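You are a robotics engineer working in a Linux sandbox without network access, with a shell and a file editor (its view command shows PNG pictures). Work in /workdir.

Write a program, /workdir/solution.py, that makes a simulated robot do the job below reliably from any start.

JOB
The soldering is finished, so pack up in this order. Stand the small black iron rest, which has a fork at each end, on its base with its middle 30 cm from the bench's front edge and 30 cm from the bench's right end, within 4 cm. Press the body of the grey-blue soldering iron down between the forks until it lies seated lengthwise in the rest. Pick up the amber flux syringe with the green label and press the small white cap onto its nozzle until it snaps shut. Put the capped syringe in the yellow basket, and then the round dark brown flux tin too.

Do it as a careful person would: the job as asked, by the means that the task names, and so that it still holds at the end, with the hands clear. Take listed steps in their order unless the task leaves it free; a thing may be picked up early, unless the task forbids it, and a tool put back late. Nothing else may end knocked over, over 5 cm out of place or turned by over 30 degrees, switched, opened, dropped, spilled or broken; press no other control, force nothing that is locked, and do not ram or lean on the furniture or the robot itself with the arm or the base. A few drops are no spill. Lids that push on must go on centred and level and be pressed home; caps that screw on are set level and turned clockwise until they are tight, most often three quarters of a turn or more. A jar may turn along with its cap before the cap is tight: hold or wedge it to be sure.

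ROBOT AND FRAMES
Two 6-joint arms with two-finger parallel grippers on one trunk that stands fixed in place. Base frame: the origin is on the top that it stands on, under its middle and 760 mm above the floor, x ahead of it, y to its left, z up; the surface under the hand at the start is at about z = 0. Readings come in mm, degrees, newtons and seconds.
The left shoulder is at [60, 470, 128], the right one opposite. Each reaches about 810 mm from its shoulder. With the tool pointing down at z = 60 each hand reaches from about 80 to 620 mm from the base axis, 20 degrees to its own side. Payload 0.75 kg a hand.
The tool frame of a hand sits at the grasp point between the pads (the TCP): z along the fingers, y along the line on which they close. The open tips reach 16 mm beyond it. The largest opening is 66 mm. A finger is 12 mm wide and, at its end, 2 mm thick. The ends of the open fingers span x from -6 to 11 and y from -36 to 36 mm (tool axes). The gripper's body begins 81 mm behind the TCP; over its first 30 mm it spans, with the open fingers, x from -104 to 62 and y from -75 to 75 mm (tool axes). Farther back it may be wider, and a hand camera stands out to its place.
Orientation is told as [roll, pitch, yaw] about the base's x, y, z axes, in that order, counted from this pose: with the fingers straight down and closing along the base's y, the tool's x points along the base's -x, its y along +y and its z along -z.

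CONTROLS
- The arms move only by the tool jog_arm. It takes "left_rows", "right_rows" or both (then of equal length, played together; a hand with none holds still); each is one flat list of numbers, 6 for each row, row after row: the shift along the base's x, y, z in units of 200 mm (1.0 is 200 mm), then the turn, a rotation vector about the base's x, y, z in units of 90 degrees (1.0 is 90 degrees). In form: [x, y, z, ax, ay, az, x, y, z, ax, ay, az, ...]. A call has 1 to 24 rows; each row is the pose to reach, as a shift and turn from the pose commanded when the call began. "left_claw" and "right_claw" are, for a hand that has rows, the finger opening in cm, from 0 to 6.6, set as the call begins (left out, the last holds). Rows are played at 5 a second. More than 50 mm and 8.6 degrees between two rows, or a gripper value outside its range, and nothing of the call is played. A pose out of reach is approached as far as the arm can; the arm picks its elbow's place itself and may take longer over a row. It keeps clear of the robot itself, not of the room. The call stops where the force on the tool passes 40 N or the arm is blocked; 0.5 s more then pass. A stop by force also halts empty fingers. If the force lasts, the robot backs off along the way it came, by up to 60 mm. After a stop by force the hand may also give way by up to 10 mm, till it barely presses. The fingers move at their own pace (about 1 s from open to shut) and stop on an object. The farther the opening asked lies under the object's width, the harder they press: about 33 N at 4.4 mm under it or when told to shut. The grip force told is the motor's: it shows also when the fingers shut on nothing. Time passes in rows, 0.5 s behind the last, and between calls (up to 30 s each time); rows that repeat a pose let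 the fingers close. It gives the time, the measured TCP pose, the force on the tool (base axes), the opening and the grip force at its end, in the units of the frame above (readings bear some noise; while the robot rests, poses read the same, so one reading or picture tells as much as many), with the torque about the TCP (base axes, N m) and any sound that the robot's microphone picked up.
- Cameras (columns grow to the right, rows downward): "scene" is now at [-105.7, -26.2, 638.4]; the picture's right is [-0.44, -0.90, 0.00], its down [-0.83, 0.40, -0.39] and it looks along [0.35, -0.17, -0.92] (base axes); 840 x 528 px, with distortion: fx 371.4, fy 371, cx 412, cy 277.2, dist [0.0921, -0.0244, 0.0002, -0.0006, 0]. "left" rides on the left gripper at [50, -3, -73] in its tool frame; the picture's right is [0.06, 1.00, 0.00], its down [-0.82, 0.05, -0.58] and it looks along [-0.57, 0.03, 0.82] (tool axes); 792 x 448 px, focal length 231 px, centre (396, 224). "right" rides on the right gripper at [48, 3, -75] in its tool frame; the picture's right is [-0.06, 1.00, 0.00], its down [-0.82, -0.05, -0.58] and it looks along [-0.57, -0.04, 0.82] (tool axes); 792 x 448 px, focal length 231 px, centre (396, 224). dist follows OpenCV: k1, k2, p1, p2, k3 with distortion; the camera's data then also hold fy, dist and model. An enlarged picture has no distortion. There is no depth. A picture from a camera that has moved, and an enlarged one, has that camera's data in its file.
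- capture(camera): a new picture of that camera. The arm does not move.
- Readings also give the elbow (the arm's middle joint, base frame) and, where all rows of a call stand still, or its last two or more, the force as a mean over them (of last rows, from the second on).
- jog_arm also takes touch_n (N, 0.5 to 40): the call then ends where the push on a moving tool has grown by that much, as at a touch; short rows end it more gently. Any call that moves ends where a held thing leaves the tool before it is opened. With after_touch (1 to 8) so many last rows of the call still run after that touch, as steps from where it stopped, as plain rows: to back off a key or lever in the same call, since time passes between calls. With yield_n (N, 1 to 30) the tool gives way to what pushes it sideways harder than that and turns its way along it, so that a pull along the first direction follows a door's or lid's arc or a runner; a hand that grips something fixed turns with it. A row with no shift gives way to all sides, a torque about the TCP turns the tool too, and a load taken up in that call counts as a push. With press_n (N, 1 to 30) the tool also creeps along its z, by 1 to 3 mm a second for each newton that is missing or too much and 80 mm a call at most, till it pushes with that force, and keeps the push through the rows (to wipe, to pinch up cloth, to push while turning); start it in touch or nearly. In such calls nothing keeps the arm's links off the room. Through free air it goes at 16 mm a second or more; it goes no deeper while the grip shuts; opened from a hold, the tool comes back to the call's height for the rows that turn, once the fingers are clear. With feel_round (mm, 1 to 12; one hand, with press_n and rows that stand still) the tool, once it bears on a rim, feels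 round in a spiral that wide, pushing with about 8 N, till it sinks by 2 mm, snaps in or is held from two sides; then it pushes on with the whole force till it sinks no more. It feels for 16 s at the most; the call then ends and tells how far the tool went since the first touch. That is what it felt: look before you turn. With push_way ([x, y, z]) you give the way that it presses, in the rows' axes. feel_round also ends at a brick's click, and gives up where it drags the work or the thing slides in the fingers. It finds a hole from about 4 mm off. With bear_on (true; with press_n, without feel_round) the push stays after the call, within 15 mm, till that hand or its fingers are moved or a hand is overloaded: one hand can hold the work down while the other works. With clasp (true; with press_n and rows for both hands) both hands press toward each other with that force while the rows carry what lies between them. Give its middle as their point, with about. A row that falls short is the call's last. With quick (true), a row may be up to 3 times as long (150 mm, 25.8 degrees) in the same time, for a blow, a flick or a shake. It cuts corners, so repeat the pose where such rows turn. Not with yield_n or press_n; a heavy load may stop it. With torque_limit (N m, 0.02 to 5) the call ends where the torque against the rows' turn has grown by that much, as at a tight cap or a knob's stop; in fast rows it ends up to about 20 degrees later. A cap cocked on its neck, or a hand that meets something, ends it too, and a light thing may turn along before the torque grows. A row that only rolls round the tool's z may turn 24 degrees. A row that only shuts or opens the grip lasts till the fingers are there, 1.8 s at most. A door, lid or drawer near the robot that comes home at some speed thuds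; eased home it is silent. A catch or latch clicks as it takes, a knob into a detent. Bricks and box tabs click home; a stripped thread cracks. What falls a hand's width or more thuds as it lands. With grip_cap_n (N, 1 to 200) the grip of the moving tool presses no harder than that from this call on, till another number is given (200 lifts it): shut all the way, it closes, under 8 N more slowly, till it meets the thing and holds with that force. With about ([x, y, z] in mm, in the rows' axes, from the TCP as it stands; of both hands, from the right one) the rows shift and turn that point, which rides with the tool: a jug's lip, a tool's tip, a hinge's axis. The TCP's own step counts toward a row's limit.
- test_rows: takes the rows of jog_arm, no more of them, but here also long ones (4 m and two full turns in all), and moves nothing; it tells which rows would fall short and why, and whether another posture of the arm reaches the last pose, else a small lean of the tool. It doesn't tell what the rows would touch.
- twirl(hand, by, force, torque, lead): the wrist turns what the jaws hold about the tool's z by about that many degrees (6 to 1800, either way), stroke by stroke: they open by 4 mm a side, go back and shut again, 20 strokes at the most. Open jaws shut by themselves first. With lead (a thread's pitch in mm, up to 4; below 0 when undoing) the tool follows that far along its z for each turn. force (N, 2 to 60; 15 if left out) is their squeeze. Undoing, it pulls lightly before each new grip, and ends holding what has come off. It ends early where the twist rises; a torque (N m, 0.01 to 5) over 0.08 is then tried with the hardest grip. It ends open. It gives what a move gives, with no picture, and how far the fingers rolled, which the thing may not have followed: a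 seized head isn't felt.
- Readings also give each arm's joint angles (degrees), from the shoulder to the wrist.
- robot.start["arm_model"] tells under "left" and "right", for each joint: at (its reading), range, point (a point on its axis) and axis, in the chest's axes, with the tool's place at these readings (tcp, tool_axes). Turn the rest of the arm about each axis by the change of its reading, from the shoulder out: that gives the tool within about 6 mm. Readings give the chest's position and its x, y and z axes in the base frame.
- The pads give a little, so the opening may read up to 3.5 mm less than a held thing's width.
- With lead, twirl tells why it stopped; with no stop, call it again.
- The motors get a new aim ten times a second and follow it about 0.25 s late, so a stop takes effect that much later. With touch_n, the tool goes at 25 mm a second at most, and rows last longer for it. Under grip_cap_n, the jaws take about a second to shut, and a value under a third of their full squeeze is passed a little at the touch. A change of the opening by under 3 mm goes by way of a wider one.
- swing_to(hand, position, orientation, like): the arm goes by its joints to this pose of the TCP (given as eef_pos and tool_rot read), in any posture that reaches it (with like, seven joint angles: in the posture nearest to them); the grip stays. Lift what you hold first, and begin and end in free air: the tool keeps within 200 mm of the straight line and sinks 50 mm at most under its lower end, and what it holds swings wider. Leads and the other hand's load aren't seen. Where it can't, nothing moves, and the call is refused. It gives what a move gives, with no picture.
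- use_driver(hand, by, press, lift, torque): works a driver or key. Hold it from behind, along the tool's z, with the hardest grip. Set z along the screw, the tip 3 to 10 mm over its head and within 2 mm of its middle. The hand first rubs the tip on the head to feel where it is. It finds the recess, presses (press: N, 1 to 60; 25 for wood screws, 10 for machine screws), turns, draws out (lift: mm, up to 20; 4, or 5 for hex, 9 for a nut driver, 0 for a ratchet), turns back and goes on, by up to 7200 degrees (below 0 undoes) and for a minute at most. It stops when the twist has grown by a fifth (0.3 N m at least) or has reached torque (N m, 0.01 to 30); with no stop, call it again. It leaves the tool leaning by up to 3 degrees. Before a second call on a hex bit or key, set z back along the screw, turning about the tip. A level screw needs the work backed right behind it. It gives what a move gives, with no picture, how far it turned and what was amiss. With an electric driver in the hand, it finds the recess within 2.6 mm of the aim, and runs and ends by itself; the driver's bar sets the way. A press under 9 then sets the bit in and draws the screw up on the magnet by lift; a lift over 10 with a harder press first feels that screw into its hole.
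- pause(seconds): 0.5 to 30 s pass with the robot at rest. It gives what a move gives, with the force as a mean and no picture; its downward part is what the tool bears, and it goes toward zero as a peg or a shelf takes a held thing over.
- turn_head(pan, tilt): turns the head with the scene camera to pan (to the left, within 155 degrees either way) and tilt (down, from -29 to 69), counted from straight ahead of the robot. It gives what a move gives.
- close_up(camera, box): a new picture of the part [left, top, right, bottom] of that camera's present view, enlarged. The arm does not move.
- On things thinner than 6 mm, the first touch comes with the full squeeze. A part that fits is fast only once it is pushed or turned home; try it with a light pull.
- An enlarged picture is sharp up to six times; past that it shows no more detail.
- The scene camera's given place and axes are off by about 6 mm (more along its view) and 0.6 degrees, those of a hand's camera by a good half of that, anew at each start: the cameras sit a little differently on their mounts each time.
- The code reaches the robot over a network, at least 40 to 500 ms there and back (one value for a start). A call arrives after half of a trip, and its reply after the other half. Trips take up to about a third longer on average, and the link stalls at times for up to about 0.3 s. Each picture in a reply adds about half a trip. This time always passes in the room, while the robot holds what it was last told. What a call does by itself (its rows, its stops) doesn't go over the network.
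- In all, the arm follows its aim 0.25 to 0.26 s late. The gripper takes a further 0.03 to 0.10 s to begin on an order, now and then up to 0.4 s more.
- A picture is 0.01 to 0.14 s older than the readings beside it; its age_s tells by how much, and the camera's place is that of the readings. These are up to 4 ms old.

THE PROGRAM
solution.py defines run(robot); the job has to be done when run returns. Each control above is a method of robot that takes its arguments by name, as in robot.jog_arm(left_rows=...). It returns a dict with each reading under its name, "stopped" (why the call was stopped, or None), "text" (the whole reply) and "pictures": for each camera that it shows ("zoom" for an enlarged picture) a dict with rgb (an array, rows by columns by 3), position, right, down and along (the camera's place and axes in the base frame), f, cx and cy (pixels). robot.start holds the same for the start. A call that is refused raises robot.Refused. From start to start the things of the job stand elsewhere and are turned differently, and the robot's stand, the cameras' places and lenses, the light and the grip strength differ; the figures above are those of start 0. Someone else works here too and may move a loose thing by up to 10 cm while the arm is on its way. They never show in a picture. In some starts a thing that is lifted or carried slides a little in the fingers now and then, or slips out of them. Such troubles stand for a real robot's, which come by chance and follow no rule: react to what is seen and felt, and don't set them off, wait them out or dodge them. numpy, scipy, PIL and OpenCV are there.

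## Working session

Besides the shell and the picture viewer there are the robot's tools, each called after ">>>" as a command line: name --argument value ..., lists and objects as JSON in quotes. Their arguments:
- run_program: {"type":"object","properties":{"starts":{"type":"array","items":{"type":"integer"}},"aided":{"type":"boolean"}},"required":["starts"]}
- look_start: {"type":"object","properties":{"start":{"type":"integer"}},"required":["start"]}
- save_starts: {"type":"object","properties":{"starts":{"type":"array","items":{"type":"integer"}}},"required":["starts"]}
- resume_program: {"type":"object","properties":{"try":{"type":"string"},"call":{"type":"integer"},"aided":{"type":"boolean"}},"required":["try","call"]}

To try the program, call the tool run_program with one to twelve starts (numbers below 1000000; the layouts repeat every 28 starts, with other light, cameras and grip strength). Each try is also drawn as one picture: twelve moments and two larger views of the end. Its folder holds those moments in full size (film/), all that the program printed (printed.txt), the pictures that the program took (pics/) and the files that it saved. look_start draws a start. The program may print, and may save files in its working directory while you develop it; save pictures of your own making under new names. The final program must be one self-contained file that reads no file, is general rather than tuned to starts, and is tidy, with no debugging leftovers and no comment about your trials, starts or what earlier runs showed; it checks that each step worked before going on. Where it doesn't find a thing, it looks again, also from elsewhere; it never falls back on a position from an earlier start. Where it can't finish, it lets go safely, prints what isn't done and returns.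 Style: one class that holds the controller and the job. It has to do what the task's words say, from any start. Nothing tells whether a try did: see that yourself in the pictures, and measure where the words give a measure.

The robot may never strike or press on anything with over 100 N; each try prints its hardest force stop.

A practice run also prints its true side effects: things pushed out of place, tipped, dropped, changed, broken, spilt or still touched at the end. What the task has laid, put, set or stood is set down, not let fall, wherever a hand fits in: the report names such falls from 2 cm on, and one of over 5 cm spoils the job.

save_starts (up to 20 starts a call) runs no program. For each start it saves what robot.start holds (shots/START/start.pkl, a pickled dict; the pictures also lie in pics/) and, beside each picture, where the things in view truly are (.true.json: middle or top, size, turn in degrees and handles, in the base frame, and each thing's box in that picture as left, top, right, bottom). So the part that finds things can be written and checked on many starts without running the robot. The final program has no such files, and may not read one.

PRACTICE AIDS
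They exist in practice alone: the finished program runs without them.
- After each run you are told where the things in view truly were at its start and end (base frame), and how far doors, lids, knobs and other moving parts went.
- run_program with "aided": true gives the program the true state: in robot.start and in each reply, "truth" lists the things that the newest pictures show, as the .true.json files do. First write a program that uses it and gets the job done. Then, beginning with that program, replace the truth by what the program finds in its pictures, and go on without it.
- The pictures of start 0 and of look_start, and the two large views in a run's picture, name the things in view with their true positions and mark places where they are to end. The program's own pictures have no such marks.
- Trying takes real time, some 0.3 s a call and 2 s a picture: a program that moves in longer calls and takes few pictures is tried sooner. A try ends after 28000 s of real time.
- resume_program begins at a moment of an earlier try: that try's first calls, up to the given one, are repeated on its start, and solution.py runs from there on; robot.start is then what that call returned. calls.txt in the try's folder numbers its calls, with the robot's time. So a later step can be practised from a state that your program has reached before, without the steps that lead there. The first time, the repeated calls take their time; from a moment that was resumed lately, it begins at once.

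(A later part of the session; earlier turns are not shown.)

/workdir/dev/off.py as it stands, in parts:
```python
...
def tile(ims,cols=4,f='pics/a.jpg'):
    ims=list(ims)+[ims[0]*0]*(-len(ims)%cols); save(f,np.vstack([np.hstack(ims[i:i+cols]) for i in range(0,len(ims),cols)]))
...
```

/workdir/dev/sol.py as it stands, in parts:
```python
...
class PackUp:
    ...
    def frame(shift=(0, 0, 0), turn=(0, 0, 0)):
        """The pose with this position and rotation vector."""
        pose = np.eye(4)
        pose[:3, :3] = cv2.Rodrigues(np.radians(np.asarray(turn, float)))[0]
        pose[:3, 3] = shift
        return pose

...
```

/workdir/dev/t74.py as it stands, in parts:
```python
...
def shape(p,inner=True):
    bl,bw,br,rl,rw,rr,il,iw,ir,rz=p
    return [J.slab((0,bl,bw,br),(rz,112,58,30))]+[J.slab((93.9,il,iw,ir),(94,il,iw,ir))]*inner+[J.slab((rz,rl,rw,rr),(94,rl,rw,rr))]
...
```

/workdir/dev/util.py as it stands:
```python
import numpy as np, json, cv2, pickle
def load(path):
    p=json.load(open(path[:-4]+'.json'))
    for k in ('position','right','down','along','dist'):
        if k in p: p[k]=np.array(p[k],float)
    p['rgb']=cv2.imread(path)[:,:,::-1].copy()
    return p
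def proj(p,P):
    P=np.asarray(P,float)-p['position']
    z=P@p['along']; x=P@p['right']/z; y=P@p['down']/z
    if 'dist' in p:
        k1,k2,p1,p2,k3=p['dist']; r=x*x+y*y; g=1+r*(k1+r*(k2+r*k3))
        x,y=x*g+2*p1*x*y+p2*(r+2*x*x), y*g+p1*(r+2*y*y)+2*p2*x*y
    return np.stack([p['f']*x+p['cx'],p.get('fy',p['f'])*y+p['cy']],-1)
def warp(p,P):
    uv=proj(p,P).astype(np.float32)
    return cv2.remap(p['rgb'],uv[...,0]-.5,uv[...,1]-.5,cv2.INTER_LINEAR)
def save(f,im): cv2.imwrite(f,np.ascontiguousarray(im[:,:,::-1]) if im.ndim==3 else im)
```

```bash
cd /workdir && cat src/p6*.py src/p7*.py
```

```text
    # ------------------------------------------------------------------ the rest and the iron

    def survey(self):
        """Calibrate the cameras and find the bench and the things on it."""
        self.calibrate_head()
        self.corner = self.find_corner()
        for name in LOOKS:
            self.find(name)
        self.require('basket' in self.places, 'the basket cannot be found')
        self.bare = self.map_bare()
        self.pile, _ = self.map_basket([self.basket_from_head()])
        self.calibrate('left')
        self.pile, self.yellow = self.map_basket(self.look_into_basket())
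        self.park('left')
        self.calibrate('right')
        self.surveyed = True

    def basket_from_head(self):
        top = self.apply(self.places['basket'], (0, 0, PILE_HEIGHT))
        return self.close_up(self.look_round(*SEARCH_VIEWS[0]), top, 150)

    def look_into_basket(self):
        """Views of the basket from the head and from the left hand."""
        self.park('left')
        view = self.basket_from_head()
        self.travel('left', self.pointing_down(self.places['basket'][:3, 3] + (-20, 110, PILE_HEIGHT + 70), 105, 20))
        return [view, self.look('left')]

    def calibrate(self, hand):
        """Calibrate a hand over the bare bench, turning it if that fails."""
        point = SHOULDER[hand] + (40, 230 * SIDE[hand], 20)
        for yaw in (0, 40, -40):
            if not self.arm_error[hand].any():
                self.travel(hand, self.pointing_down(point, yaw - 90 * SIDE[hand]))
                self.calibrate_hand(self.capture(hand))
        self.require(self.arm_error[hand].any(), f'the {hand} camera cannot be calibrated')

    def rest_placed(self):
        """Say if the rest was last seen at its place."""
        if 'rest' not in self.places.keys() - self.dropped:
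            return False
        return norm(self.places['rest'][:3, 3] - self.apply(self.corner, REST_GOAL)) < 30

    def seated(self):
        """Say if the iron was last seen lengthwise and right down in the rest."""
        if not {'rest', 'iron'} <= self.places.keys() - self.dropped:
            return False
        iron = inv(self.places['rest']) @ self.places['iron']
        return (abs(self.step_to(self.frame(IRON_SEAT), iron)) < (8, 3.5, 4, 10, 4, 4)).all()

    def cocked(self):
        """Say if the iron looks rolled onto an edge between the forks, rather than level."""
        view = self.look('right')
        guesses = [self.places['iron'] @ self.frame((0, 0, abs(roll) / 10), (roll, 0, 0)) for roll in (0, 27, -27)]
        level, *rolled = (self.measure('iron', guess, view, 3, 1)[1] for guess in guesses)
        return max(rolled) > level

    def place_rest(self):
        """Stand the rest at its place, turned so that the iron in it will keep away from the other things."""
        if self.seated():
            self.take('right', 'iron', self.grips('iron'))
            self.lay_aside('right')
        self.seek('rest')
        near_first = sorted(self.grips('rest'), key=lambda grip: (self.places['rest'] @ grip)[0, 3])
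        self.take('right', 'rest', near_first)
        others, stations = self.obstacles('rest', 'iron', *SIDE), self.stations('right', 'rest', {})
        both = self.shapes['rest'] + self.moved(self.frame(IRON_SEAT), self.shapes['iron'])
        heading = self.heading(self.held('right', 'rest'))
        goals = [self.frame(self.apply(self.corner, np.add(REST_GOAL, (*shift, 0))), (0, 0, heading + turn))
                 for shift in sorted(product((0, -15, 15), repeat=2), key=norm) for turn in TURNS]
        goals.sort(key=lambda goal: -self.gap(goal, both, others))
        goal = self.easiest((goal, stations(self.aim('right', 'rest', goal))) for goal in goals)
        self.require(goal is not None, 'there is no room for the rest at its place')
        self.set_down('right', 'rest', goal)
        self.let_go('right', 'rest')
        self.require(self.rest_placed(), 'the rest has missed its place')

    def seat_iron(self):
        """Line the iron up over the forks and press it down between them."""
        seat = self.places['rest'] @ self.frame(IRON_SEAT)
        self.take('right', 'iron', [grip for grip in self.grips('iron') if self.joint_room('right', seat @ grip) > 0.4])

        def over_seat(height):
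            return self.aim('right', 'iron', self.places['rest'] @ self.frame(IRON_SEAT), height)

        self.travel('right', over_seat(30))
        for height in (18, 13):
            view = self.look('right')
            self.check_load('iron', view)
            self.require(abs(self.held('right', 'iron')[2, 0]) < 0.2, 'the iron has pivoted in the fingers')
            self.remeasure('rest', view)
            self.settle('right', over_seat(height))
        self.slide('right', over_seat(-1), 4)
        self.require(self.pose('right')[2, 3] < over_seat(3)[2, 3], 'the iron has not gone between the forks')
        self.press('right', 14)
        self.require(self.pose('right')[2, 3] < over_seat(2.5)[2, 3], 'the iron has not gone down')
        self.let_go('right', 'iron')
        if self.cocked():
            self.dropped.add('iron')
        self.require(self.seated(), 'the iron is not seated')

    # ------------------------------------------------------------------ the cap

    def syringe_grips(self):
        """The left hand takes the syringe near its nozzle and aslant, so that its flange can be set down first."""
        return [self.pointing_down((22, 0, -4.5), 0, 30)]

    def stand_syringe(self):
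        """Stand the held syringe where the right hand can come from above; give that hand's yaw for it."""
        holder, capper = self.hand_shape(WIDTH['syringe'], self.loads['left']), self.hand_shape(OPENING['cap'], {})
        round_holder, round_capper = self.obstacles('left'), self.obstacles(*SIDE)

        def options():
            for spot, yaw in product(self.spots(25, self.pose('left')), TURNS):
                goal = self.standing(spot, yaw)
                holding = self.aim('left', 'syringe', goal)
                facing = self.heading(holding @ self.frame(turn=(0, -90, 0)))
                above = self.pointing_down(self.apply(goal, CAP_SEAT), facing)
                yield (goal, facing), [('left', holding, holder, round_holder),
                                       ('left', self.raised(holding, CARRY), holder, round_holder),
                                       ('right', above, capper, round_capper)]

        plan = self.easiest(self.nearest_first(options()))
        self.require(plan, 'there is no room to stand the syringe')
        self.set_down('left', 'syringe', plan[0])
        return plan[1]

    def stand_cap(self):
        """Turn a tumbled cap back onto its open end: take it leaning one way, and set it down leaning the other."""
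        self.cap_fell |= 'cap' in self.dropped
        self.make_handy('right', 'cap', self.grips('cap', [0]))
        grips = [self.pointing_down((0, 0, 0), yaw, pitch) @ self.frame((0, 0, 2.5))
                 for yaw, pitch in ((90, -35), (270, 45))]
        while self.rolls['cap']:
            self.take('right', 'cap', grips)
            self.loads['right']['cap'] = self.loads['right']['cap'] @ self.frame(turn=(80, 0, 0))
            self.roll_shape('cap', -90)
            self.lay_aside('right')

    def measure_over_nozzle(self):
        """Measure the syringe from both hands, then the cap over it, with each view made to agree with the syringe."""
        parts, screens = self.shapes['syringe'], self.scenery('syringe')
        views = [self.close_up(self.look(hand), self.apply(self.held('left', 'syringe'), CAP_SEAT), 32)
                 for hand in SIDE]
        syringe, _ = self.fit(parts, self.held('left', 'syringe'), views, (4, 4, 4, 0, 2, 0), screens)
        for view in views:
            seen, quality = self.fit(parts, syringe, [view], (1.5, 1.5, 1.5, 0, 0, 0), screens)
            self.require(quality > 0.4, 'the nozzle is not seen')
            view['pose'] = syringe @ inv(seen) @ view['pose']
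        self.loads['left']['syringe'] = inv(self.pose('left')) @ syringe
        parts, screens = self.shapes['cap'], self.scenery('cap')
        cap, quality = self.fit(parts, self.held('right', 'cap'), views, (2, 2, 2, 0, 0, 0), screens)
        self.require(quality > 0.4, 'the cap is not seen over the nozzle')
        self.loads['right']['cap'] = inv(self.pose('right')) @ cap

    def cap_syringe(self):
        """Press the cap onto the standing syringe; a cap that has fallen and does not snap is upside down."""
        self.make_handy('left', 'syringe', self.syringe_grips())
        self.stand_cap()
        self.take('right', 'cap', self.grips('cap', [0]))
        self.park('right')
        self.take('left', 'syringe', self.syringe_grips())
        yaw = self.stand_syringe()

        def over_nozzle(height):
            seat = self.apply(self.held('left', 'syringe'), CAP_SEAT)
            return self.pointing_down(seat + (0, 0, height), yaw) @ self.frame(-self.loads['right']['cap'][:3, 3])

        self.travel('right', over_nozzle(30))
        self.look('right')
        self.cap_sound = None
        for attempt in range(2 if self.cap_fell else 4):
            home = over_nozzle(-15 - 4 * attempt)  # where the soft arm is commanded to as it presses
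            yaw -= next((turn for turn in TURNS[:9] if self.in_reach('right', home @ self.frame(turn=(0, 0, turn)))), 0)
            self.settle('right', over_nozzle(10), 2)
            self.measure_over_nozzle()
            self.settle('right', over_nozzle(4), 1.2)
            self.slide('right', over_nozzle(-0.5), 3)
            if self.cap_sound == 'snap':
                self.press('right', 4)
            else:
                self.feel('right', 14, feel_round=4)
            self.capped = self.cap_sound == 'snap'
            if self.capped:
                break
        if self.cap_fell and not self.capped:
            self.roll_shape('cap', 180)
        self.require(self.capped, 'the cap has not snapped on')
        self.loads['right'].clear()
        self.shapes['syringe'][5:] = self.moved(self.frame(CAP_SEAT, (0, 90, 0)), self.shapes['cap'])
        self.set_claw('right', OPENING['cap'])
        if self.opening('right') < OPENING['cap'] - RELEASE:  # caught between the left hand's fingers
            self.set_claw('right', WIDTH['cap'] + 1)
        self.back_off('right', self.raised(self.pose('right'), HOVER))
        self.park('right')

    # ------------------------------------------------------------------ the basket

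    def remeasure_basket(self, views):
        parts, screens = self.shapes['basket'], self.scenery('basket')
        pose, quality = self.fit(parts, self.places['basket'], views, (3, 3, 0, 0, 0, 1.5), screens)
        self.require(quality > NEAR_FIT['basket'], 'the basket is not where it was')
        self.places['basket'] = pose

    def relief(self, way, points, margin):
        """How high balls round the points reach along a way's z axis, on a grid of 2 mm about that axis."""
        points, relief = self.apply(inv(way), points), np.full((300, 300), -np.inf)
        points = points[norm(points, axis=1) < 290]
        np.maximum.at(relief, tuple(np.round(points[:, :2] / 2 + 150).astype(int).T), points[:, 2])
        reach = margin // 2
        ball = margin ** 2 - 4 * np.square(np.mgrid[-reach:reach + 1, -reach:reach + 1]).sum(0)
        return grey_dilation(relief, footprint=ball >= 0, structure=np.sqrt(ball.clip(0)))

    def deepest(self, name, turns):
        """The end and the slant of the straight way on which the left hand gets its load lowest into the basket."""
        basket, load = self.places['basket'], self.loads['left'][name]
        walls = np.vstack([self.skin(self.shapes['hollow']), self.skin(self.shapes['basket'])])
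        walls = walls[(walls[:, 2] < RIM_HEIGHT - 10) | (self.outside(self.shapes['hollow'][0], walls) > 0.1)]
        contents = [self.apply(pose, self.skin(self.shapes[thing])) for thing, pose in self.stowed.items()]
        walls, pile = self.apply(basket, np.vstack([walls, *contents])), self.apply(basket, self.pile)
        skin = self.skin(self.hand_shape(self.opening('left') + RELEASE, self.loads['left']))
        best = (RIM_HEIGHT, None)
        for slant in (0, -15, 15, -30, 30):
            way = basket @ self.frame(turn=(slant, 0, 0))
            relief = np.maximum(self.relief(way, walls, WALL_GAP), self.relief(way, pile, PILE_GAP))
            cells = np.argwhere(relief > -np.inf)
            ends = np.column_stack([2 * (cells - 150), grey_dilation(relief, 9)[tuple(cells.T)]])
            ends = self.apply(self.frame(turn=(slant, 0, 0)), ends)
            cells = cells[(self.outside(self.shapes['hollow'][0], ends) < 0) & (ends[:, 2] < RIM_HEIGHT)]
            for turn in turns if len(cells) else ():
                low = skin[self.apply(turn, skin)[:, 2] < PILE_HEIGHT]
                points = self.apply(inv(way) @ self.frame(basket[:3, 3]) @ turn, low)
                covered = (cells @ (300, 1))[:, None] + np.round(points[:, :2] / 2).astype(int) @ (300, 1)
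                heights = (relief.take(covered) - points[:, 2]).max(1)
                spots = self.apply(way, np.column_stack([2 * (cells - 150), heights]))
                costs = abs(self.apply(inv(basket), spots + (turn @ load)[:3, 3])) @ (0.12, 0.4, 1)
                pose = self.frame(spots[costs.argmin()]) @ turn
                if costs.min() < best[0] and self.joint_room('left', self.entrance(pose, slant)) > 0.6:
                    best = (costs.min(), (pose, slant))
        self.require(best[1], f'there is no room for the {name} in the basket')
        return best[1]

    def entrance(self, pose, slant, share=1.0):
        """The pose that lies this share of a slanting way out of the basket."""
        direction = (self.places['basket'] @ self.frame(turn=(slant, 0, 0)))[:3, 2]
        return self.frame(direction * share * PILE_HEIGHT / direction[2]) @ pose

    def stow(self, name):
        """Lower the left hand's load into the basket, keeping off what lies there, and let go."""
        turns = [self.pointing_down((0, 0, 0), yaw, pitch) @ self.frame(turn=(roll, 0, 0))
                 for yaw, pitch, roll in product(range(0, 360, 15), range(-20, 21, 10), (0, -12, 12))]
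        middle = self.frame(self.apply(self.places['basket'], (0, 0, RIM_HEIGHT / 2)))
        turns = [turn for turn in turns if self.joint_room('left', middle @ turn) > 1]
        pose, slant = self.deepest(name, turns)
        self.travel('left', self.entrance(pose, slant))
        view = self.look('left')
        self.check_load(name, view)
        self.remeasure_basket([view, self.basket_from_head()])
        pose, slant = self.deepest(name, [turn for turn in turns if norm(self.step_to(pose, turn)[3:]) < 25])
        self.travel('left', self.entrance(pose, slant))
        for share in (0.85, 0.35, 0.1):
            self.settle('left', self.entrance(pose, slant, share), 2.5)
        self.slide('left', pose, 4)
        self.require(self.cap_sound == 'snap', 'the cap has come off')
        self.stowed[name] = inv(self.places['basket']) @ self.held('left', name)
        self.loads['left'].clear()
        self.set_claw('left', self.opening('left') + RELEASE)
        self.back_off('left', self.entrance(pose, slant))
        self.set_claw('left', FULL_OPENING)

    def check_stowed(self, name):
        """See that more of the basket's inside is covered than before, and measure how the syringe has come to lie."""
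        views = self.look_into_basket()
        _, yellow = self.map_basket(views)
        if (self.yellow - yellow).max() < 200:
            del self.stowed[name]
        self.require(name in self.stowed, f'the {name} is not seen in the basket')
        if name == 'syringe':
            self.stowed[name] = self.find_stowed_syringe(views)
        self.yellow = yellow
        self.dropped.discard(name)
        self.park('left')

    def stow_syringe(self):
        """Stow the capped syringe, which the left hand usually still holds."""
        if not self.loads['left']:
            self.take('left', 'syringe', self.syringe_grips())
        self.stow('syringe')
        self.check_stowed('syringe')

    def stow_tin(self):
        """Stow the tin pinched like a coin; fingers that span its diameter do not fit into the basket."""
        if not self.loads['left']:
            self.take('right', 'tin', self.grips('tin'))
            self.hand_over('tin', [self.frame(turn=(0, 0, self.heading(inv(self.loads['right']['tin'])) + yaw))
                                   @ self.frame((13, 0, 0), (0, -90, 0)) @ self.frame(turn=(0, 0, roll))
                                   for yaw in (0, 180) for roll in (90, -90)], TIN_THICKNESS)
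        self.stow('tin')
        self.check_stowed('tin')

    # ------------------------------------------------------------------ the job as a whole

    def shed(self, hand):
        """Free the fingers of a load that has slipped; note if it fell into the basket, or may have landed on end."""
        name, grip = self.loads[hand].popitem()
        pose = self.pose(hand) @ grip
        in_basket = inv(self.places['basket']) @ pose
        if self.outside(self.shapes['hollow'][0], np.r_[in_basket[:2, 3], RIM_HEIGHT]) < 0:
            self.stowed[name] = in_basket
        elif name == 'syringe' and pose[2, 0] > 0.9:
            flange = pose @ self.frame((-40, 0, 0), (0, 90, 0))
            self.places[name] = self.standing(flange[:3, 3], self.heading(flange))
        self.dropped.add(name)
        self.set_claw(hand, self.gripped[hand] + RELEASE)
        self.retreat.setdefault(hand, self.raised(self.pose(hand), HOVER))

    def withdraw(self):
        """Back off, lay down the loads but for a pinched tin, and take the hands out of the way."""
        for hand in SIDE:
            if self.slipped(hand):
                self.shed(hand)
            if hand in self.retreat:
                self.back_off(hand, self.retreat[hand])
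        for hand in sorted(SIDE, key=lambda hand: len(self.loads[hand])):
            if not self.pinches_tin(hand):
                self.lay_aside(hand)
            self.park(hand)

    def look_again(self):
        """Find anew whatever is not held, the topmost first; a thing that turns up on the bench is no longer stowed."""
        self.withdraw()
        basket = self.places['basket']
        if self.find('basket') and abs(self.heading(inv(basket) @ self.places['basket'])) > 90:
            self.places['basket'] = self.places['basket'] @ self.frame(turn=(0, 0, 180))
        if self.capped and self.cap_sound != 'snap':
            self.capped = False
            self.dropped.add('cap')
            del self.shapes['syringe'][5:]
        known = set().union(*self.loads.values(), ['cap'] if self.capped else [])
        expected = {name: self.places.pop(name, None)
                    for name in ('iron', 'rest', 'syringe', 'tin', 'cap') if name not in known}
        if expected['iron'] is None and expected['rest'] is not None:
            expected['iron'] = expected['rest'] @ self.frame(IRON_SEAT)
        for name in sorted(expected, key=lambda name: name not in self.dropped):
            if self.confirm(name, expected[name], 0.6) or self.find(name) or self.confirm(name, expected[name], 0):
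                self.stowed.pop(name, None)
        for name in self.dropped & self.stowed.keys():
            self.check_stowed(name)

    def give_up(self):
        """Lay down whatever is still held, and take the hands away."""
        try:
            self.withdraw()
            for hand, name in [(hand, name) for hand in SIDE for name in self.loads[hand]]:
                self.feel(hand, 2, push_way=[0, 0, -1])
                self.let_go(hand, name)
        except Exception as trouble:
            print(f'Trouble while letting go: {trouble}')

    def run(self):
        """Do the steps in order; after any trouble, and at the end, look again and take up what is not done."""
        steps = (('placing the rest', self.place_rest, self.rest_placed),
                 ('seating the iron', self.seat_iron, self.seated),
                 ('capping the syringe', self.cap_syringe, lambda: self.capped),
                 ('stowing the syringe', self.stow_syringe, lambda: 'syringe' in self.stowed),
                 ('stowing the tin', self.stow_tin, lambda: 'tin' in self.stowed))
        for _ in range(ROUNDS):
            try:
                if self.surveyed:
                    self.look_again()
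                else:
                    self.survey()
                if all(done() for _, _, done in steps):
                    return
                for _, step, done in steps:
                    if not done():
                        step()
            except Exception as trouble:
                print(f'Looking again, because {trouble}')
        if self.surveyed:
            self.give_up()
        print('Not done:', ', '.join(words for words, _, done in steps if not done()) or 'the last check')


def run(robot):
    PackUp(robot).run()
```

```bash
cd /workdir && cat > dev/seat.py <<'E'
from off import *
import json
ims=[]
for run in sys.argv[1:]:
    z=sorted(glob.glob(f'/workdir/runs/{run}/pics/*_zoom.png'),key=lambda f:int(f.split('/')[-1].split('_')[0]))
    for f in z[::-1]:
        j=json.load(open(f[:-4]+'.json'))
        im=cv2.imread(f); h,w=im.shape[:2]
        try:
            d=np.array(j['along'])+np.array(j['right'])*(w/2-j['cx'])/j['f']+np.array(j['down'])*(h/2-j['cy'])/j['f']
        except KeyError:
            print(j); raise
        p=np.array(j['position']); q=p-d*(p[2]-20)/d[2]
        if 100<q[0]<290 and -370<q[1]<-180:
            o=cv2.resize(im,(520,520),interpolation=cv2.INTER_AREA)
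            cv2.putText(o,run+' '+f.split('/')[-1],(4,20),0,0.6,(255,255,255),2); ims.append(o[...,::-1]); break
tile(ims,3)
E
python dev/seat.py 049_start224 049_start226 049_start227 049_start234 049_start225 049_start232
```

```text
(no output)
```

View /workdir/pics/a.jpg

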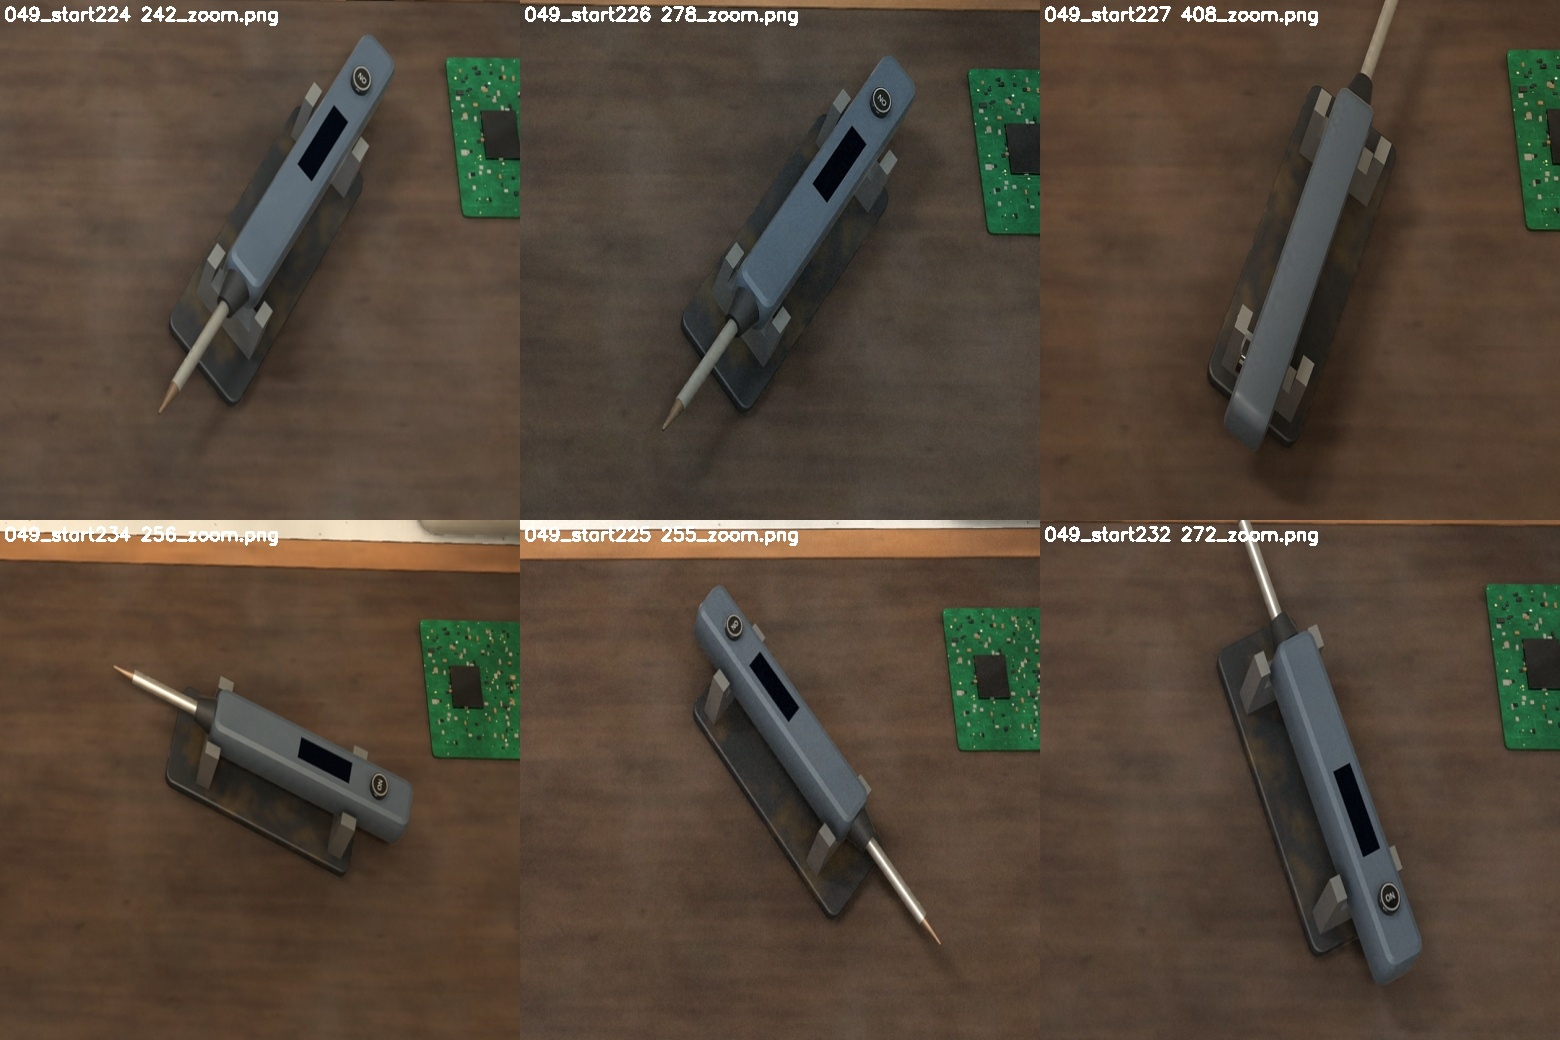

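>>> run_program --starts '[236,237,238,239,240,241,242,243,244,245,246,247]'

```text
start 236: the program ran to its end; ended at 505 s after 224 calls; force stops 0; side effects: none; picture: runs/050_start236/film.png
truly, at the start (base frame, mm): soldering iron rest middle [357.0, -120.0, 14.0], turned 156.0 degrees; repair bench top [294.0, 118.0, 0.0], turned -90.0 degrees; cordless soldering iron middle [30.0, -203.0, 9.0], turned 109.0 degrees; iron rest top [351.0, -118.0, 18.0], turned 156.0 degrees; flux syringe middle [121.0, -166.0, 9.0], turned -81.0 degrees; yellow basket middle [274.0, 120.0, 47.0], turned -90.0 degrees; burnt flux tin middle [227.0, -50.0, 5.0], turned -172.0 degrees; power bank button middle [364.0, -395.0, 19.0], slid to -0.0 (shut 0.0, open 2.0); yellow tester screwdriver middle [408.0, 471.0, 9.0], turned 40.0 degrees; charging board middle [280.0, -370.0, 3.0], turned -90.0 degrees; charger power button middle [427.0, -282.0, 25.0], slid to -0.0 (shut 0.0, open 2.0); green precision screwdriver middle [475.0, 421.0, 10.0], turned -6.0 degrees; wireless power bank middle [445.0, -370.0, 9.0], turned -90.0 degrees; black SIM tray middle [461.0, 480.0, 3.0], turned 118.0 degrees; blue rear housing middle [426.0, 590.0, 10.0], turned 48.0 degrees; long tweezers middle [294.0, 196.0, 98.0], turned -92.0 degrees
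truly, at the end (base frame, mm): soldering iron rest middle [237.0, -222.0, 14.0], turned 127.0 degrees; repair bench top [294.0, 118.0, 0.0], turned -90.0 degrees; cordless soldering iron middle [232.0, -216.0, 27.0], turned 127.0 degrees; iron rest top [234.0, -217.0, 18.0], turned 127.0 degrees; flux syringe middle [270.0, 146.0, 36.0], turned -165.0 degrees; yellow basket middle [274.0, 120.0, 47.0], turned -90.0 degrees; burnt flux tin middle [284.0, 190.0, 29.0], turned 175.0 degrees; soldering iron power button middle [273.0, -270.0, 36.0], slid to -0.0 (shut 0.0, open 2.0); charging board middle [280.0, -370.0, 3.0], turned -90.0 degrees; red opened phone middle [260.0, 300.0, 4.0], turned 0.0 degrees; long tweezers middle [294.0, 196.0, 98.0], turned -92.0 degrees; yellow tester screwdriver middle [408.0, 471.0, 9.0], turned 40.0 degrees; syringe cap middle [232.0, 134.0, 66.0], turned 12.0 degrees; dark rubber block middle [276.0, 116.0, 101.0], turned -87.0 degrees; blue pry tool middle [254.0, 144.0, 9.0], turned -89.0 degrees; charger power button middle [427.0, -282.0, 25.0], slid to -0.0 (shut 0.0, open 2.0)
truly, parts that move: power bank button slides from 0 (shut) to 2 (open) mm: -0 at the start, -0 to -0 on the way, -0 at the end; charger power button slides from 0 (shut) to 2 (open) mm: -0 at the start, -0 to -0 on the way, -0 at the end; left phone screw turns from 0 (shut) to 1080 (open) degrees: 1080 at the start, 1080 to 1080 on the way, 1080 at the end; soldering iron power button slides from 0 (shut) to 2 (open) mm: -0 at the start, -0 to -0 on the way, -0 at the end; hot plate dial turns from -50 (shut) to 50 (open) degrees: -50 at the start, -50 to -50 on the way, -50 at the end; hot plate power button slides from 0 (shut) to 2 (open) mm: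 -0 at the start, -0 to -0 on the way, -0 at the end; charger lid turns from 0 (shut) to 105 (open) degrees: -0 at the start, -0 to -0 on the way, -0 at the end

start 237: the program ran to its end; ended at 585 s after 223 calls; force stops 0; side effects: none; picture: runs/050_start237/film.png
truly, at the start (base frame, mm): soldering iron rest middle [346.0, -102.0, 14.0], turned 15.0 degrees; cordless soldering iron middle [21.0, -273.0, 9.0], turned -47.0 degrees; iron rest top [352.0, -100.0, 18.0], turned 15.0 degrees; flux syringe middle [121.0, -166.0, 9.0], turned -81.0 degrees; yellow basket middle [275.0, 120.0, 47.0], turned -90.0 degrees; burnt flux tin middle [56.0, 81.0, 5.0], turned -177.0 degrees; charger power button middle [427.0, -282.0, 25.0], slid to -0.0 (shut 0.0, open 2.0); yellow tester screwdriver middle [408.0, 471.0, 9.0], turned 40.0 degrees; power bank button middle [364.0, -395.0, 19.0], slid to -0.0 (shut 0.0, open 2.0); green precision screwdriver middle [475.0, 421.0, 10.0], turned -6.0 degrees; yellow precision screwdriver middle [471.0, 465.0, 10.0], turned -156.0 degrees; black SIM tray middle [461.0, 480.0, 3.0], turned 118.0 degrees; wireless power bank middle [445.0, -370.0, 9.0], turned -90.0 degrees; charger lid middle [486.0, -249.0, 33.0], turned to -0.0 degrees (shut 0.0, open 105.0); thin grey flex strip middle [470.0, 400.0, 3.0], turned -16.0 degrees; blue rear housing middle [426.0, 590.0, 10.0], turned 48.0 degrees
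truly, at the end (base frame, mm): soldering iron rest middle [236.0, -220.0, 14.0], turned 15.0 degrees; repair bench top [294.0, 117.0, 0.0], turned -90.0 degrees; cordless soldering iron middle [247.0, -219.0, 27.0], turned 15.0 degrees; iron rest top [242.0, -219.0, 18.0], turned 15.0 degrees; flux syringe middle [270.0, 148.0, 37.0], turned -168.0 degrees; yellow basket middle [275.0, 120.0, 47.0], turned -90.0 degrees; burnt flux tin middle [279.0, 185.0, 30.0], turned -1.0 degrees; charging board middle [280.0, -370.0, 3.0], turned -90.0 degrees; red opened phone middle [260.0, 300.0, 4.0], turned 0.0 degrees; long tweezers middle [294.0, 196.0, 98.0], turned -92.0 degrees; soldering iron power button middle [182.0, -236.0, 36.0], slid to -0.0 (shut 0.0, open 2.0); syringe cap middle [232.0, 139.0, 67.0], turned 102.0 degrees; yellow tester screwdriver middle [408.0, 471.0, 9.0], turned 40.0 degrees; dark rubber block middle [276.0, 115.0, 101.0], turned -87.0 degrees; blue pry tool middle [254.0, 144.0, 9.0], turned -89.0 degrees; charger power button middle [427.0, -282.0, 25.0], slid to -0.0 (shut 0.0, open 2.0)
truly, parts that move: charger power button slides from 0 (shut) to 2 (open) mm: -0 at the start, -0 to -0 on the way, -0 at the end; power bank button slides from 0 (shut) to 2 (open) mm: -0 at the start, -0 to -0 on the way, -0 at the end; charger lid turns from 0 (shut) to 105 (open) degrees: -0 at the start, -0 to -0 on the way, -0 at the end; soldering iron power button slides from 0 (shut) to 2 (open) mm: -0 at the start, -0 to -0 on the way, -0 at the end; hot plate dial turns from -50 (shut) to 50 (open) degrees: -50 at the start, -50 to -50 on the way, -50 at the end; hot plate power button slides from 0 (shut) to 2 (open) mm: -0 at the start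, -0 to -0 on the way, -0 at the end

start 238: the program ran to its end; ended at 718 s after 287 calls; force stops 0; side effects: none; picture: runs/050_start238/film.png
truly, at the start (base frame, mm): soldering iron rest middle [343.0, -214.0, 14.0], turned -179.0 degrees; repair bench top [294.0, 67.0, 0.0], turned -90.0 degrees; cordless soldering iron middle [80.0, -343.0, 9.0], turned -172.0 degrees; iron rest top [337.0, -214.0, 18.0], turned -179.0 degrees; flux syringe middle [121.0, -216.0, 9.0], turned -81.0 degrees; yellow basket middle [275.0, 70.0, 47.0], turned -90.0 degrees; burnt flux tin middle [100.0, 39.0, 5.0], turned -4.0 degrees; yellow tester screwdriver middle [408.0, 421.0, 9.0], turned 40.0 degrees; blue rear housing middle [426.0, 540.0, 10.0], turned 48.0 degrees; soldering iron power button middle [146.0, -334.0, 18.0], slid to -0.0 (shut 0.0, open 2.0); black SIM tray middle [461.0, 430.0, 3.0], turned 118.0 degrees; green precision screwdriver middle [475.0, 371.0, 10.0], turned -6.0 degrees; charging board middle [280.0, -420.0, 3.0], turned -90.0 degrees; charger power button middle [427.0, -332.0, 25.0], slid to -0.0 (shut 0.0, open 2.0); yellow precision screwdriver middle [471.0, 415.0, 10.0], turned -156.0 degrees; power bank button middle [364.0, -445.0, 19.0], slid to -0.0 (shut 0.0, open 2.0)
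truly, at the end (base frame, mm): soldering iron rest middle [236.0, -273.0, 14.0], turned -164.0 degrees; repair bench top [294.0, 67.0, 0.0], turned -90.0 degrees; cordless soldering iron middle [223.0, -277.0, 27.0], turned -164.0 degrees; iron rest top [230.0, -275.0, 18.0], turned -164.0 degrees; flux syringe middle [270.0, 115.0, 37.0], turned 170.0 degrees; yellow basket middle [275.0, 70.0, 47.0], turned -90.0 degrees; burnt flux tin middle [283.0, 138.0, 30.0], turned 168.0 degrees; soldering iron power button middle [288.0, -259.0, 36.0], slid to -0.0 (shut 0.0, open 2.0); charging board middle [280.0, -420.0, 3.0], turned -90.0 degrees; red opened phone middle [260.0, 250.0, 4.0], turned 0.0 degrees; power bank button middle [364.0, -445.0, 19.0], slid to -0.0 (shut 0.0, open 2.0); yellow tester screwdriver middle [408.0, 421.0, 9.0], turned 40.0 degrees; long tweezers middle [294.0, 146.0, 98.0], turned -92.0 degrees; charger power button middle [427.0, -332.0, 25.0], slid to -0.0 (shut 0.0, open 2.0); syringe cap middle [231.0, 122.0, 67.0], turned -91.0 degrees; wireless power bank middle [445.0, -420.0, 9.0], turned -90.0 degrees
truly, parts that move: soldering iron power button slides from 0 (shut) to 2 (open) mm: -0 at the start, -0 to -0 on the way, -0 at the end; charger power button slides from 0 (shut) to 2 (open) mm: -0 at the start, -0 to -0 on the way, -0 at the end; power bank button slides from 0 (shut) to 2 (open) mm: -0 at the start, -0 to -0 on the way, -0 at the end; left phone screw turns from 0 (shut) to 1080 (open) degrees: 1080 at the start, 1080 to 1080 on the way, 1080 at the end; hot plate dial turns from -50 (shut) to 50 (open) degrees: -50 at the start, -50 to -50 on the way, -50 at the end; charger lid turns from 0 (shut) to 105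 (open) degrees: -0 at the start, -0 to -0 on the way, -0 at the end; hot plate power button slides from 0 (shut) to 2 (open) mm: -0 at the start, -0 to -0 on the way, -0 at the end

start 239: the program ran to its end; ended at 522 s after 229 calls; force stops 0; side effects: none; picture: runs/050_start239/film.png
truly, at the start (base frame, mm): soldering iron rest middle [361.0, -247.0, 14.0], turned -77.0 degrees; repair bench top [294.0, 68.0, 0.0], turned -90.0 degrees; cordless soldering iron middle [33.0, -293.0, 9.0], turned -86.0 degrees; iron rest top [362.0, -253.0, 18.0], turned -77.0 degrees; flux syringe middle [121.0, -216.0, 9.0], turned -81.0 degrees; yellow basket middle [274.0, 70.0, 47.0], turned -90.0 degrees; burnt flux tin middle [115.0, -45.0, 5.0], turned 68.0 degrees; yellow tester screwdriver middle [408.0, 421.0, 9.0], turned 40.0 degrees; power bank button middle [364.0, -445.0, 19.0], slid to -0.0 (shut 0.0, open 2.0); charging board middle [280.0, -420.0, 3.0], turned -90.0 degrees; charger power button middle [427.0, -332.0, 25.0], slid to -0.0 (shut 0.0, open 2.0); blue rear housing middle [426.0, 540.0, 10.0], turned 48.0 degrees; black SIM tray middle [461.0, 430.0, 3.0], turned 118.0 degrees; green precision screwdriver middle [475.0, 371.0, 10.0], turned -6.0 degrees; yellow precision screwdriver middle [471.0, 415.0, 10.0], turned -156.0 degrees; wireless power bank middle [445.0, -420.0, 9.0], turned -90.0 degrees
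truly, at the end (base frame, mm): soldering iron rest middle [234.0, -274.0, 14.0], turned -77.0 degrees; repair bench top [294.0, 68.0, 0.0], turned -90.0 degrees; cordless soldering iron middle [238.0, -285.0, 27.0], turned -76.0 degrees; iron rest top [235.0, -279.0, 18.0], turned -77.0 degrees; flux syringe middle [270.0, 96.0, 20.0], turned -170.0 degrees; yellow basket middle [275.0, 70.0, 47.0], turned -90.0 degrees; burnt flux tin middle [280.0, 144.0, 30.0], turned 1.0 degrees; soldering iron power button middle [222.0, -220.0, 36.0], slid to -0.0 (shut 0.0, open 2.0); charging board middle [280.0, -420.0, 3.0], turned -90.0 degrees; red opened phone middle [260.0, 250.0, 4.0], turned 0.0 degrees; power bank button middle [364.0, -445.0, 19.0], slid to -0.0 (shut 0.0, open 2.0); yellow tester screwdriver middle [408.0, 421.0, 9.0], turned 40.0 degrees; long tweezers middle [294.0, 146.0, 98.0], turned -92.0 degrees; charger power button middle [427.0, -332.0, 25.0], slid to -0.0 (shut 0.0, open 2.0); green precision screwdriver middle [475.0, 371.0, 10.0], turned -6.0 degrees; wireless power bank middle [445.0, -420.0, 9.0], turned -90.0 degrees
truly, parts that move: power bank button slides from 0 (shut) to 2 (open) mm: -0 at the start, -0 to -0 on the way, -0 at the end; charger power button slides from 0 (shut) to 2 (open) mm: -0 at the start, -0 to -0 on the way, -0 at the end; charger lid turns from 0 (shut) to 105 (open) degrees: -0 at the start, -0 to -0 on the way, -0 at the end; left phone screw turns from 0 (shut) to 1080 (open) degrees: 1080 at the start, 1080 to 1080 on the way, 1080 at the end; soldering iron power button slides from 0 (shut) to 2 (open) mm: -0 at the start, -0 to -0 on the way, -0 at the end; hot plate dial turns from -50 (shut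) to 50 (open) degrees: -50 at the start, -50 to -50 on the way, -50 at the end; hot plate power button slides from 0 (shut) to 2 (open) mm: -0 at the start, -0 to -0 on the way, -0 at the end

start 240: the program ran to its end; ended at 630 s after 248 calls; force stops 0; side effects: none; picture: runs/050_start240/film.png
truly, at the start (base frame, mm): soldering iron rest middle [379.0, -169.0, 14.0], turned -104.0 degrees; cordless soldering iron middle [31.0, -301.0, 9.0], turned -76.0 degrees; iron rest top [378.0, -175.0, 18.0], turned -104.0 degrees; flux syringe middle [121.0, -216.0, 9.0], turned -81.0 degrees; yellow basket middle [274.0, 70.0, 47.0], turned -90.0 degrees; burnt flux tin middle [115.0, -62.0, 5.0], turned -54.0 degrees; power bank button middle [364.0, -445.0, 19.0], slid to -0.0 (shut 0.0, open 2.0); yellow tester screwdriver middle [408.0, 421.0, 9.0], turned 40.0 degrees; blue rear housing middle [426.0, 540.0, 10.0], turned 48.0 degrees; charger power button middle [427.0, -332.0, 25.0], slid to -0.0 (shut 0.0, open 2.0); black SIM tray middle [461.0, 430.0, 3.0], turned 118.0 degrees; yellow precision screwdriver middle [471.0, 415.0, 10.0], turned -156.0 degrees; charging board middle [280.0, -420.0, 3.0], turned -90.0 degrees; green precision screwdriver middle [475.0, 371.0, 10.0], turned -6.0 degrees; wireless power bank middle [445.0, -420.0, 9.0], turned -90.0 degrees; black and silver mid-frame middle [499.0, 519.0, 5.0], turned -26.0 degrees
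truly, at the end (base frame, mm): soldering iron rest middle [236.0, -271.0, 14.0], turned -99.0 degrees; repair bench top [294.0, 68.0, 0.0], turned -90.0 degrees; cordless soldering iron middle [234.0, -283.0, 27.0], turned -100.0 degrees; iron rest top [235.0, -277.0, 18.0], turned -99.0 degrees; flux syringe middle [269.0, 96.0, 16.0], turned -120.0 degrees; yellow basket middle [275.0, 70.0, 47.0], turned -90.0 degrees; burnt flux tin middle [279.0, 145.0, 29.0], turned -177.0 degrees; charging board middle [280.0, -420.0, 3.0], turned -90.0 degrees; soldering iron power button middle [245.0, -216.0, 36.0], slid to -0.0 (shut 0.0, open 2.0); red opened phone middle [260.0, 250.0, 4.0], turned 0.0 degrees; power bank button middle [364.0, -445.0, 19.0], slid to -0.0 (shut 0.0, open 2.0); yellow tester screwdriver middle [408.0, 421.0, 9.0], turned 40.0 degrees; long tweezers middle [294.0, 146.0, 98.0], turned -92.0 degrees; charger power button middle [427.0, -332.0, 25.0], slid to -0.0 (shut 0.0, open 2.0); wireless power bank middle [445.0, -420.0, 9.0], turned -90.0 degrees; green precision screwdriver middle [475.0, 371.0, 10.0], turned -6.0 degrees
truly, parts that move: power bank button slides from 0 (shut) to 2 (open) mm: -0 at the start, -0 to -0 on the way, -0 at the end; charger power button slides from 0 (shut) to 2 (open) mm: -0 at the start, -0 to -0 on the way, -0 at the end; charger lid turns from 0 (shut) to 105 (open) degrees: -0 at the start, -0 to -0 on the way, -0 at the end; soldering iron power button slides from 0 (shut) to 2 (open) mm: -0 at the start, -0 to -0 on the way, -0 at the end; hot plate dial turns from -50 (shut) to 50 (open) degrees: -50 at the start, -50 to -50 on the way, -50 at the end; hot plate power button slides from 0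 (shut) to 2 (open) mm: -0 at the start, -0 to -0 on the way, -0 at the end
Looking again, because the rest is not where it was

start 241: the program ran to its end; ended at 673 s after 256 calls; force stops 0; side effects: none; picture: runs/050_start241/film.png
truly, at the start (base frame, mm): soldering iron rest middle [262.0, -200.0, 14.0], turned 33.0 degrees; cordless soldering iron middle [-82.0, -306.0, 9.0], turned 77.0 degrees; iron rest top [267.0, -197.0, 18.0], turned 33.0 degrees; flux syringe middle [21.0, -266.0, 9.0], turned -81.0 degrees; yellow basket middle [175.0, 20.0, 47.0], turned -90.0 degrees; burnt flux tin middle [-90.0, -126.0, 5.0], turned -91.0 degrees; battery charger plug middle [540.0, -430.0, 110.0], turned -90.0 degrees; charger lid middle [386.0, -349.0, 33.0], turned to -0.0 degrees (shut 0.0, open 105.0); charger power button middle [327.0, -382.0, 25.0], slid to -0.0 (shut 0.0, open 2.0); black and silver mid-frame middle [400.0, 469.0, 5.0], turned -26.0 degrees; battery charger middle [375.0, -350.0, 14.0], turned -90.0 degrees; screen hot plate plug middle [540.0, -260.0, 110.0], turned -90.0 degrees; blue rear housing middle [326.0, 490.0, 10.0], turned 48.0 degrees; wireless power bank middle [345.0, -470.0, 9.0], turned -90.0 degrees; short blue charging board middle [424.0, 526.0, 4.0], turned 121.0 degrees; green antenna board middle [435.0, 513.0, 3.0], turned 6.0 degrees
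truly, at the end (base frame, mm): soldering iron rest middle [140.0, -306.0, 14.0], turned -42.0 degrees; repair bench top [194.0, 17.0, 0.0], turned -90.0 degrees; cordless soldering iron middle [150.0, -313.0, 27.0], turned -41.0 degrees; iron rest top [145.0, -310.0, 18.0], turned -42.0 degrees; flux syringe middle [170.0, 48.0, 36.0], turned -166.0 degrees; yellow basket middle [175.0, 20.0, 47.0], turned -90.0 degrees; burnt flux tin middle [177.0, 83.0, 30.0], turned 179.0 degrees; yellow tester screwdriver middle [308.0, 371.0, 9.0], turned 40.0 degrees; charger power button middle [327.0, -382.0, 25.0], slid to -0.0 (shut 0.0, open 2.0); power bank button middle [264.0, -495.0, 19.0], slid to -0.0 (shut 0.0, open 2.0); charger lid middle [386.0, -349.0, 33.0], turned to -0.0 degrees (shut 0.0, open 105.0); green precision screwdriver middle [375.0, 321.0, 10.0], turned -6.0 degrees; soldering iron power button middle [99.0, -269.0, 36.0], slid to -0.0 (shut 0.0, open 2.0); charging board middle [180.0, -470.0, 3.0], turned -90.0 degrees; battery charger middle [375.0, -350.0, 14.0], turned -90.0 degrees; black SIM tray middle [361.0, 380.0, 3.0], turned 118.0 degrees
truly, parts that move: charger lid turns from 0 (shut) to 105 (open) degrees: -0 at the start, -0 to -0 on the way, -0 at the end; charger power button slides from 0 (shut) to 2 (open) mm: -0 at the start, -0 to -0 on the way, -0 at the end; hot plate dial turns from -50 (shut) to 50 (open) degrees: -50 at the start, -50 to -50 on the way, -50 at the end; hot plate power button slides from 0 (shut) to 2 (open) mm: -0 at the start, -0 to -0 on the way, -0 at the end; soldering iron power button slides from 0 (shut) to 2 (open) mm: -0 at the start, -0 to -0 on the way, -0 at the end; power bank button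 slides from 0 (shut) to 2 (open) mm: -0 at the start, -0 to -0 on the way, -0 at the end

start 242: the program ran to its end; ended at 658 s after 279 calls; force stops 0; side effects: none; picture: runs/050_start242/film.png
truly, at the start (base frame, mm): soldering iron rest middle [352.0, -129.0, 14.0], turned 148.0 degrees; cordless soldering iron middle [22.0, -292.0, 9.0], turned -167.0 degrees; iron rest top [347.0, -126.0, 18.0], turned 148.0 degrees; flux syringe middle [121.0, -166.0, 9.0], turned -81.0 degrees; yellow basket middle [275.0, 120.0, 47.0], turned -90.0 degrees; burnt flux tin middle [116.0, 50.0, 5.0], turned -77.0 degrees; power bank button middle [364.0, -395.0, 19.0], slid to -0.0 (shut 0.0, open 2.0); yellow tester screwdriver middle [408.0, 471.0, 9.0], turned 40.0 degrees; green precision screwdriver middle [475.0, 421.0, 10.0], turned -6.0 degrees; yellow precision screwdriver middle [471.0, 465.0, 10.0], turned -156.0 degrees; black SIM tray middle [461.0, 480.0, 3.0], turned 118.0 degrees; charging board middle [280.0, -370.0, 3.0], turned -90.0 degrees; thin grey flex strip middle [470.0, 400.0, 3.0], turned -16.0 degrees; blue rear housing middle [426.0, 590.0, 10.0], turned 48.0 degrees; wireless power bank middle [445.0, -370.0, 9.0], turned -90.0 degrees; silver SIM tray middle [512.0, 437.0, 3.0], turned -134.0 degrees
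truly, at the end (base frame, mm): soldering iron rest middle [233.0, -220.0, 14.0], turned 133.0 degrees; repair bench top [294.0, 117.0, 0.0], turned -90.0 degrees; cordless soldering iron middle [225.0, -212.0, 27.0], turned 133.0 degrees; iron rest top [229.0, -216.0, 18.0], turned 133.0 degrees; flux syringe middle [275.0, 152.0, 16.0], turned 145.0 degrees; yellow basket middle [275.0, 120.0, 47.0], turned -90.0 degrees; burnt flux tin middle [278.0, 198.0, 29.0], turned -174.0 degrees; soldering iron power button middle [271.0, -261.0, 36.0], slid to -0.0 (shut 0.0, open 2.0); charging board middle [280.0, -370.0, 3.0], turned -90.0 degrees; red opened phone middle [260.0, 300.0, 4.0], turned 0.0 degrees; long tweezers middle [294.0, 196.0, 98.0], turned -92.0 degrees; power bank button middle [364.0, -395.0, 19.0], slid to -0.0 (shut 0.0, open 2.0); yellow tester screwdriver middle [408.0, 471.0, 9.0], turned 40.0 degrees; dark rubber block middle [277.0, 115.0, 101.0], turned -87.0 degrees; blue pry tool middle [249.0, 146.0, 9.0], turned -92.0 degrees; charger power button middle [427.0, -282.0, 25.0], slid to -0.0 (shut 0.0, open 2.0)
truly, parts that move: power bank button slides from 0 (shut) to 2 (open) mm: -0 at the start, -0 to -0 on the way, -0 at the end; charger power button slides from 0 (shut) to 2 (open) mm: -0 at the start, -0 to -0 on the way, -0 at the end; soldering iron power button slides from 0 (shut) to 2 (open) mm: -0 at the start, -0 to -0 on the way, -0 at the end; hot plate dial turns from -50 (shut) to 50 (open) degrees: -50 at the start, -50 to -50 on the way, -50 at the end; hot plate power button slides from 0 (shut) to 2 (open) mm: -0 at the start, -0 to -0 on the way, -0 at the end; charger lid turns from 0 (shut) to 105 (open)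 degrees: -0 at the start, -0 to -0 on the way, -0 at the end

start 243: the program ran to its end; ended at 611 s after 275 calls; force stops 0; side effects: none; picture: runs/050_start243/film.png
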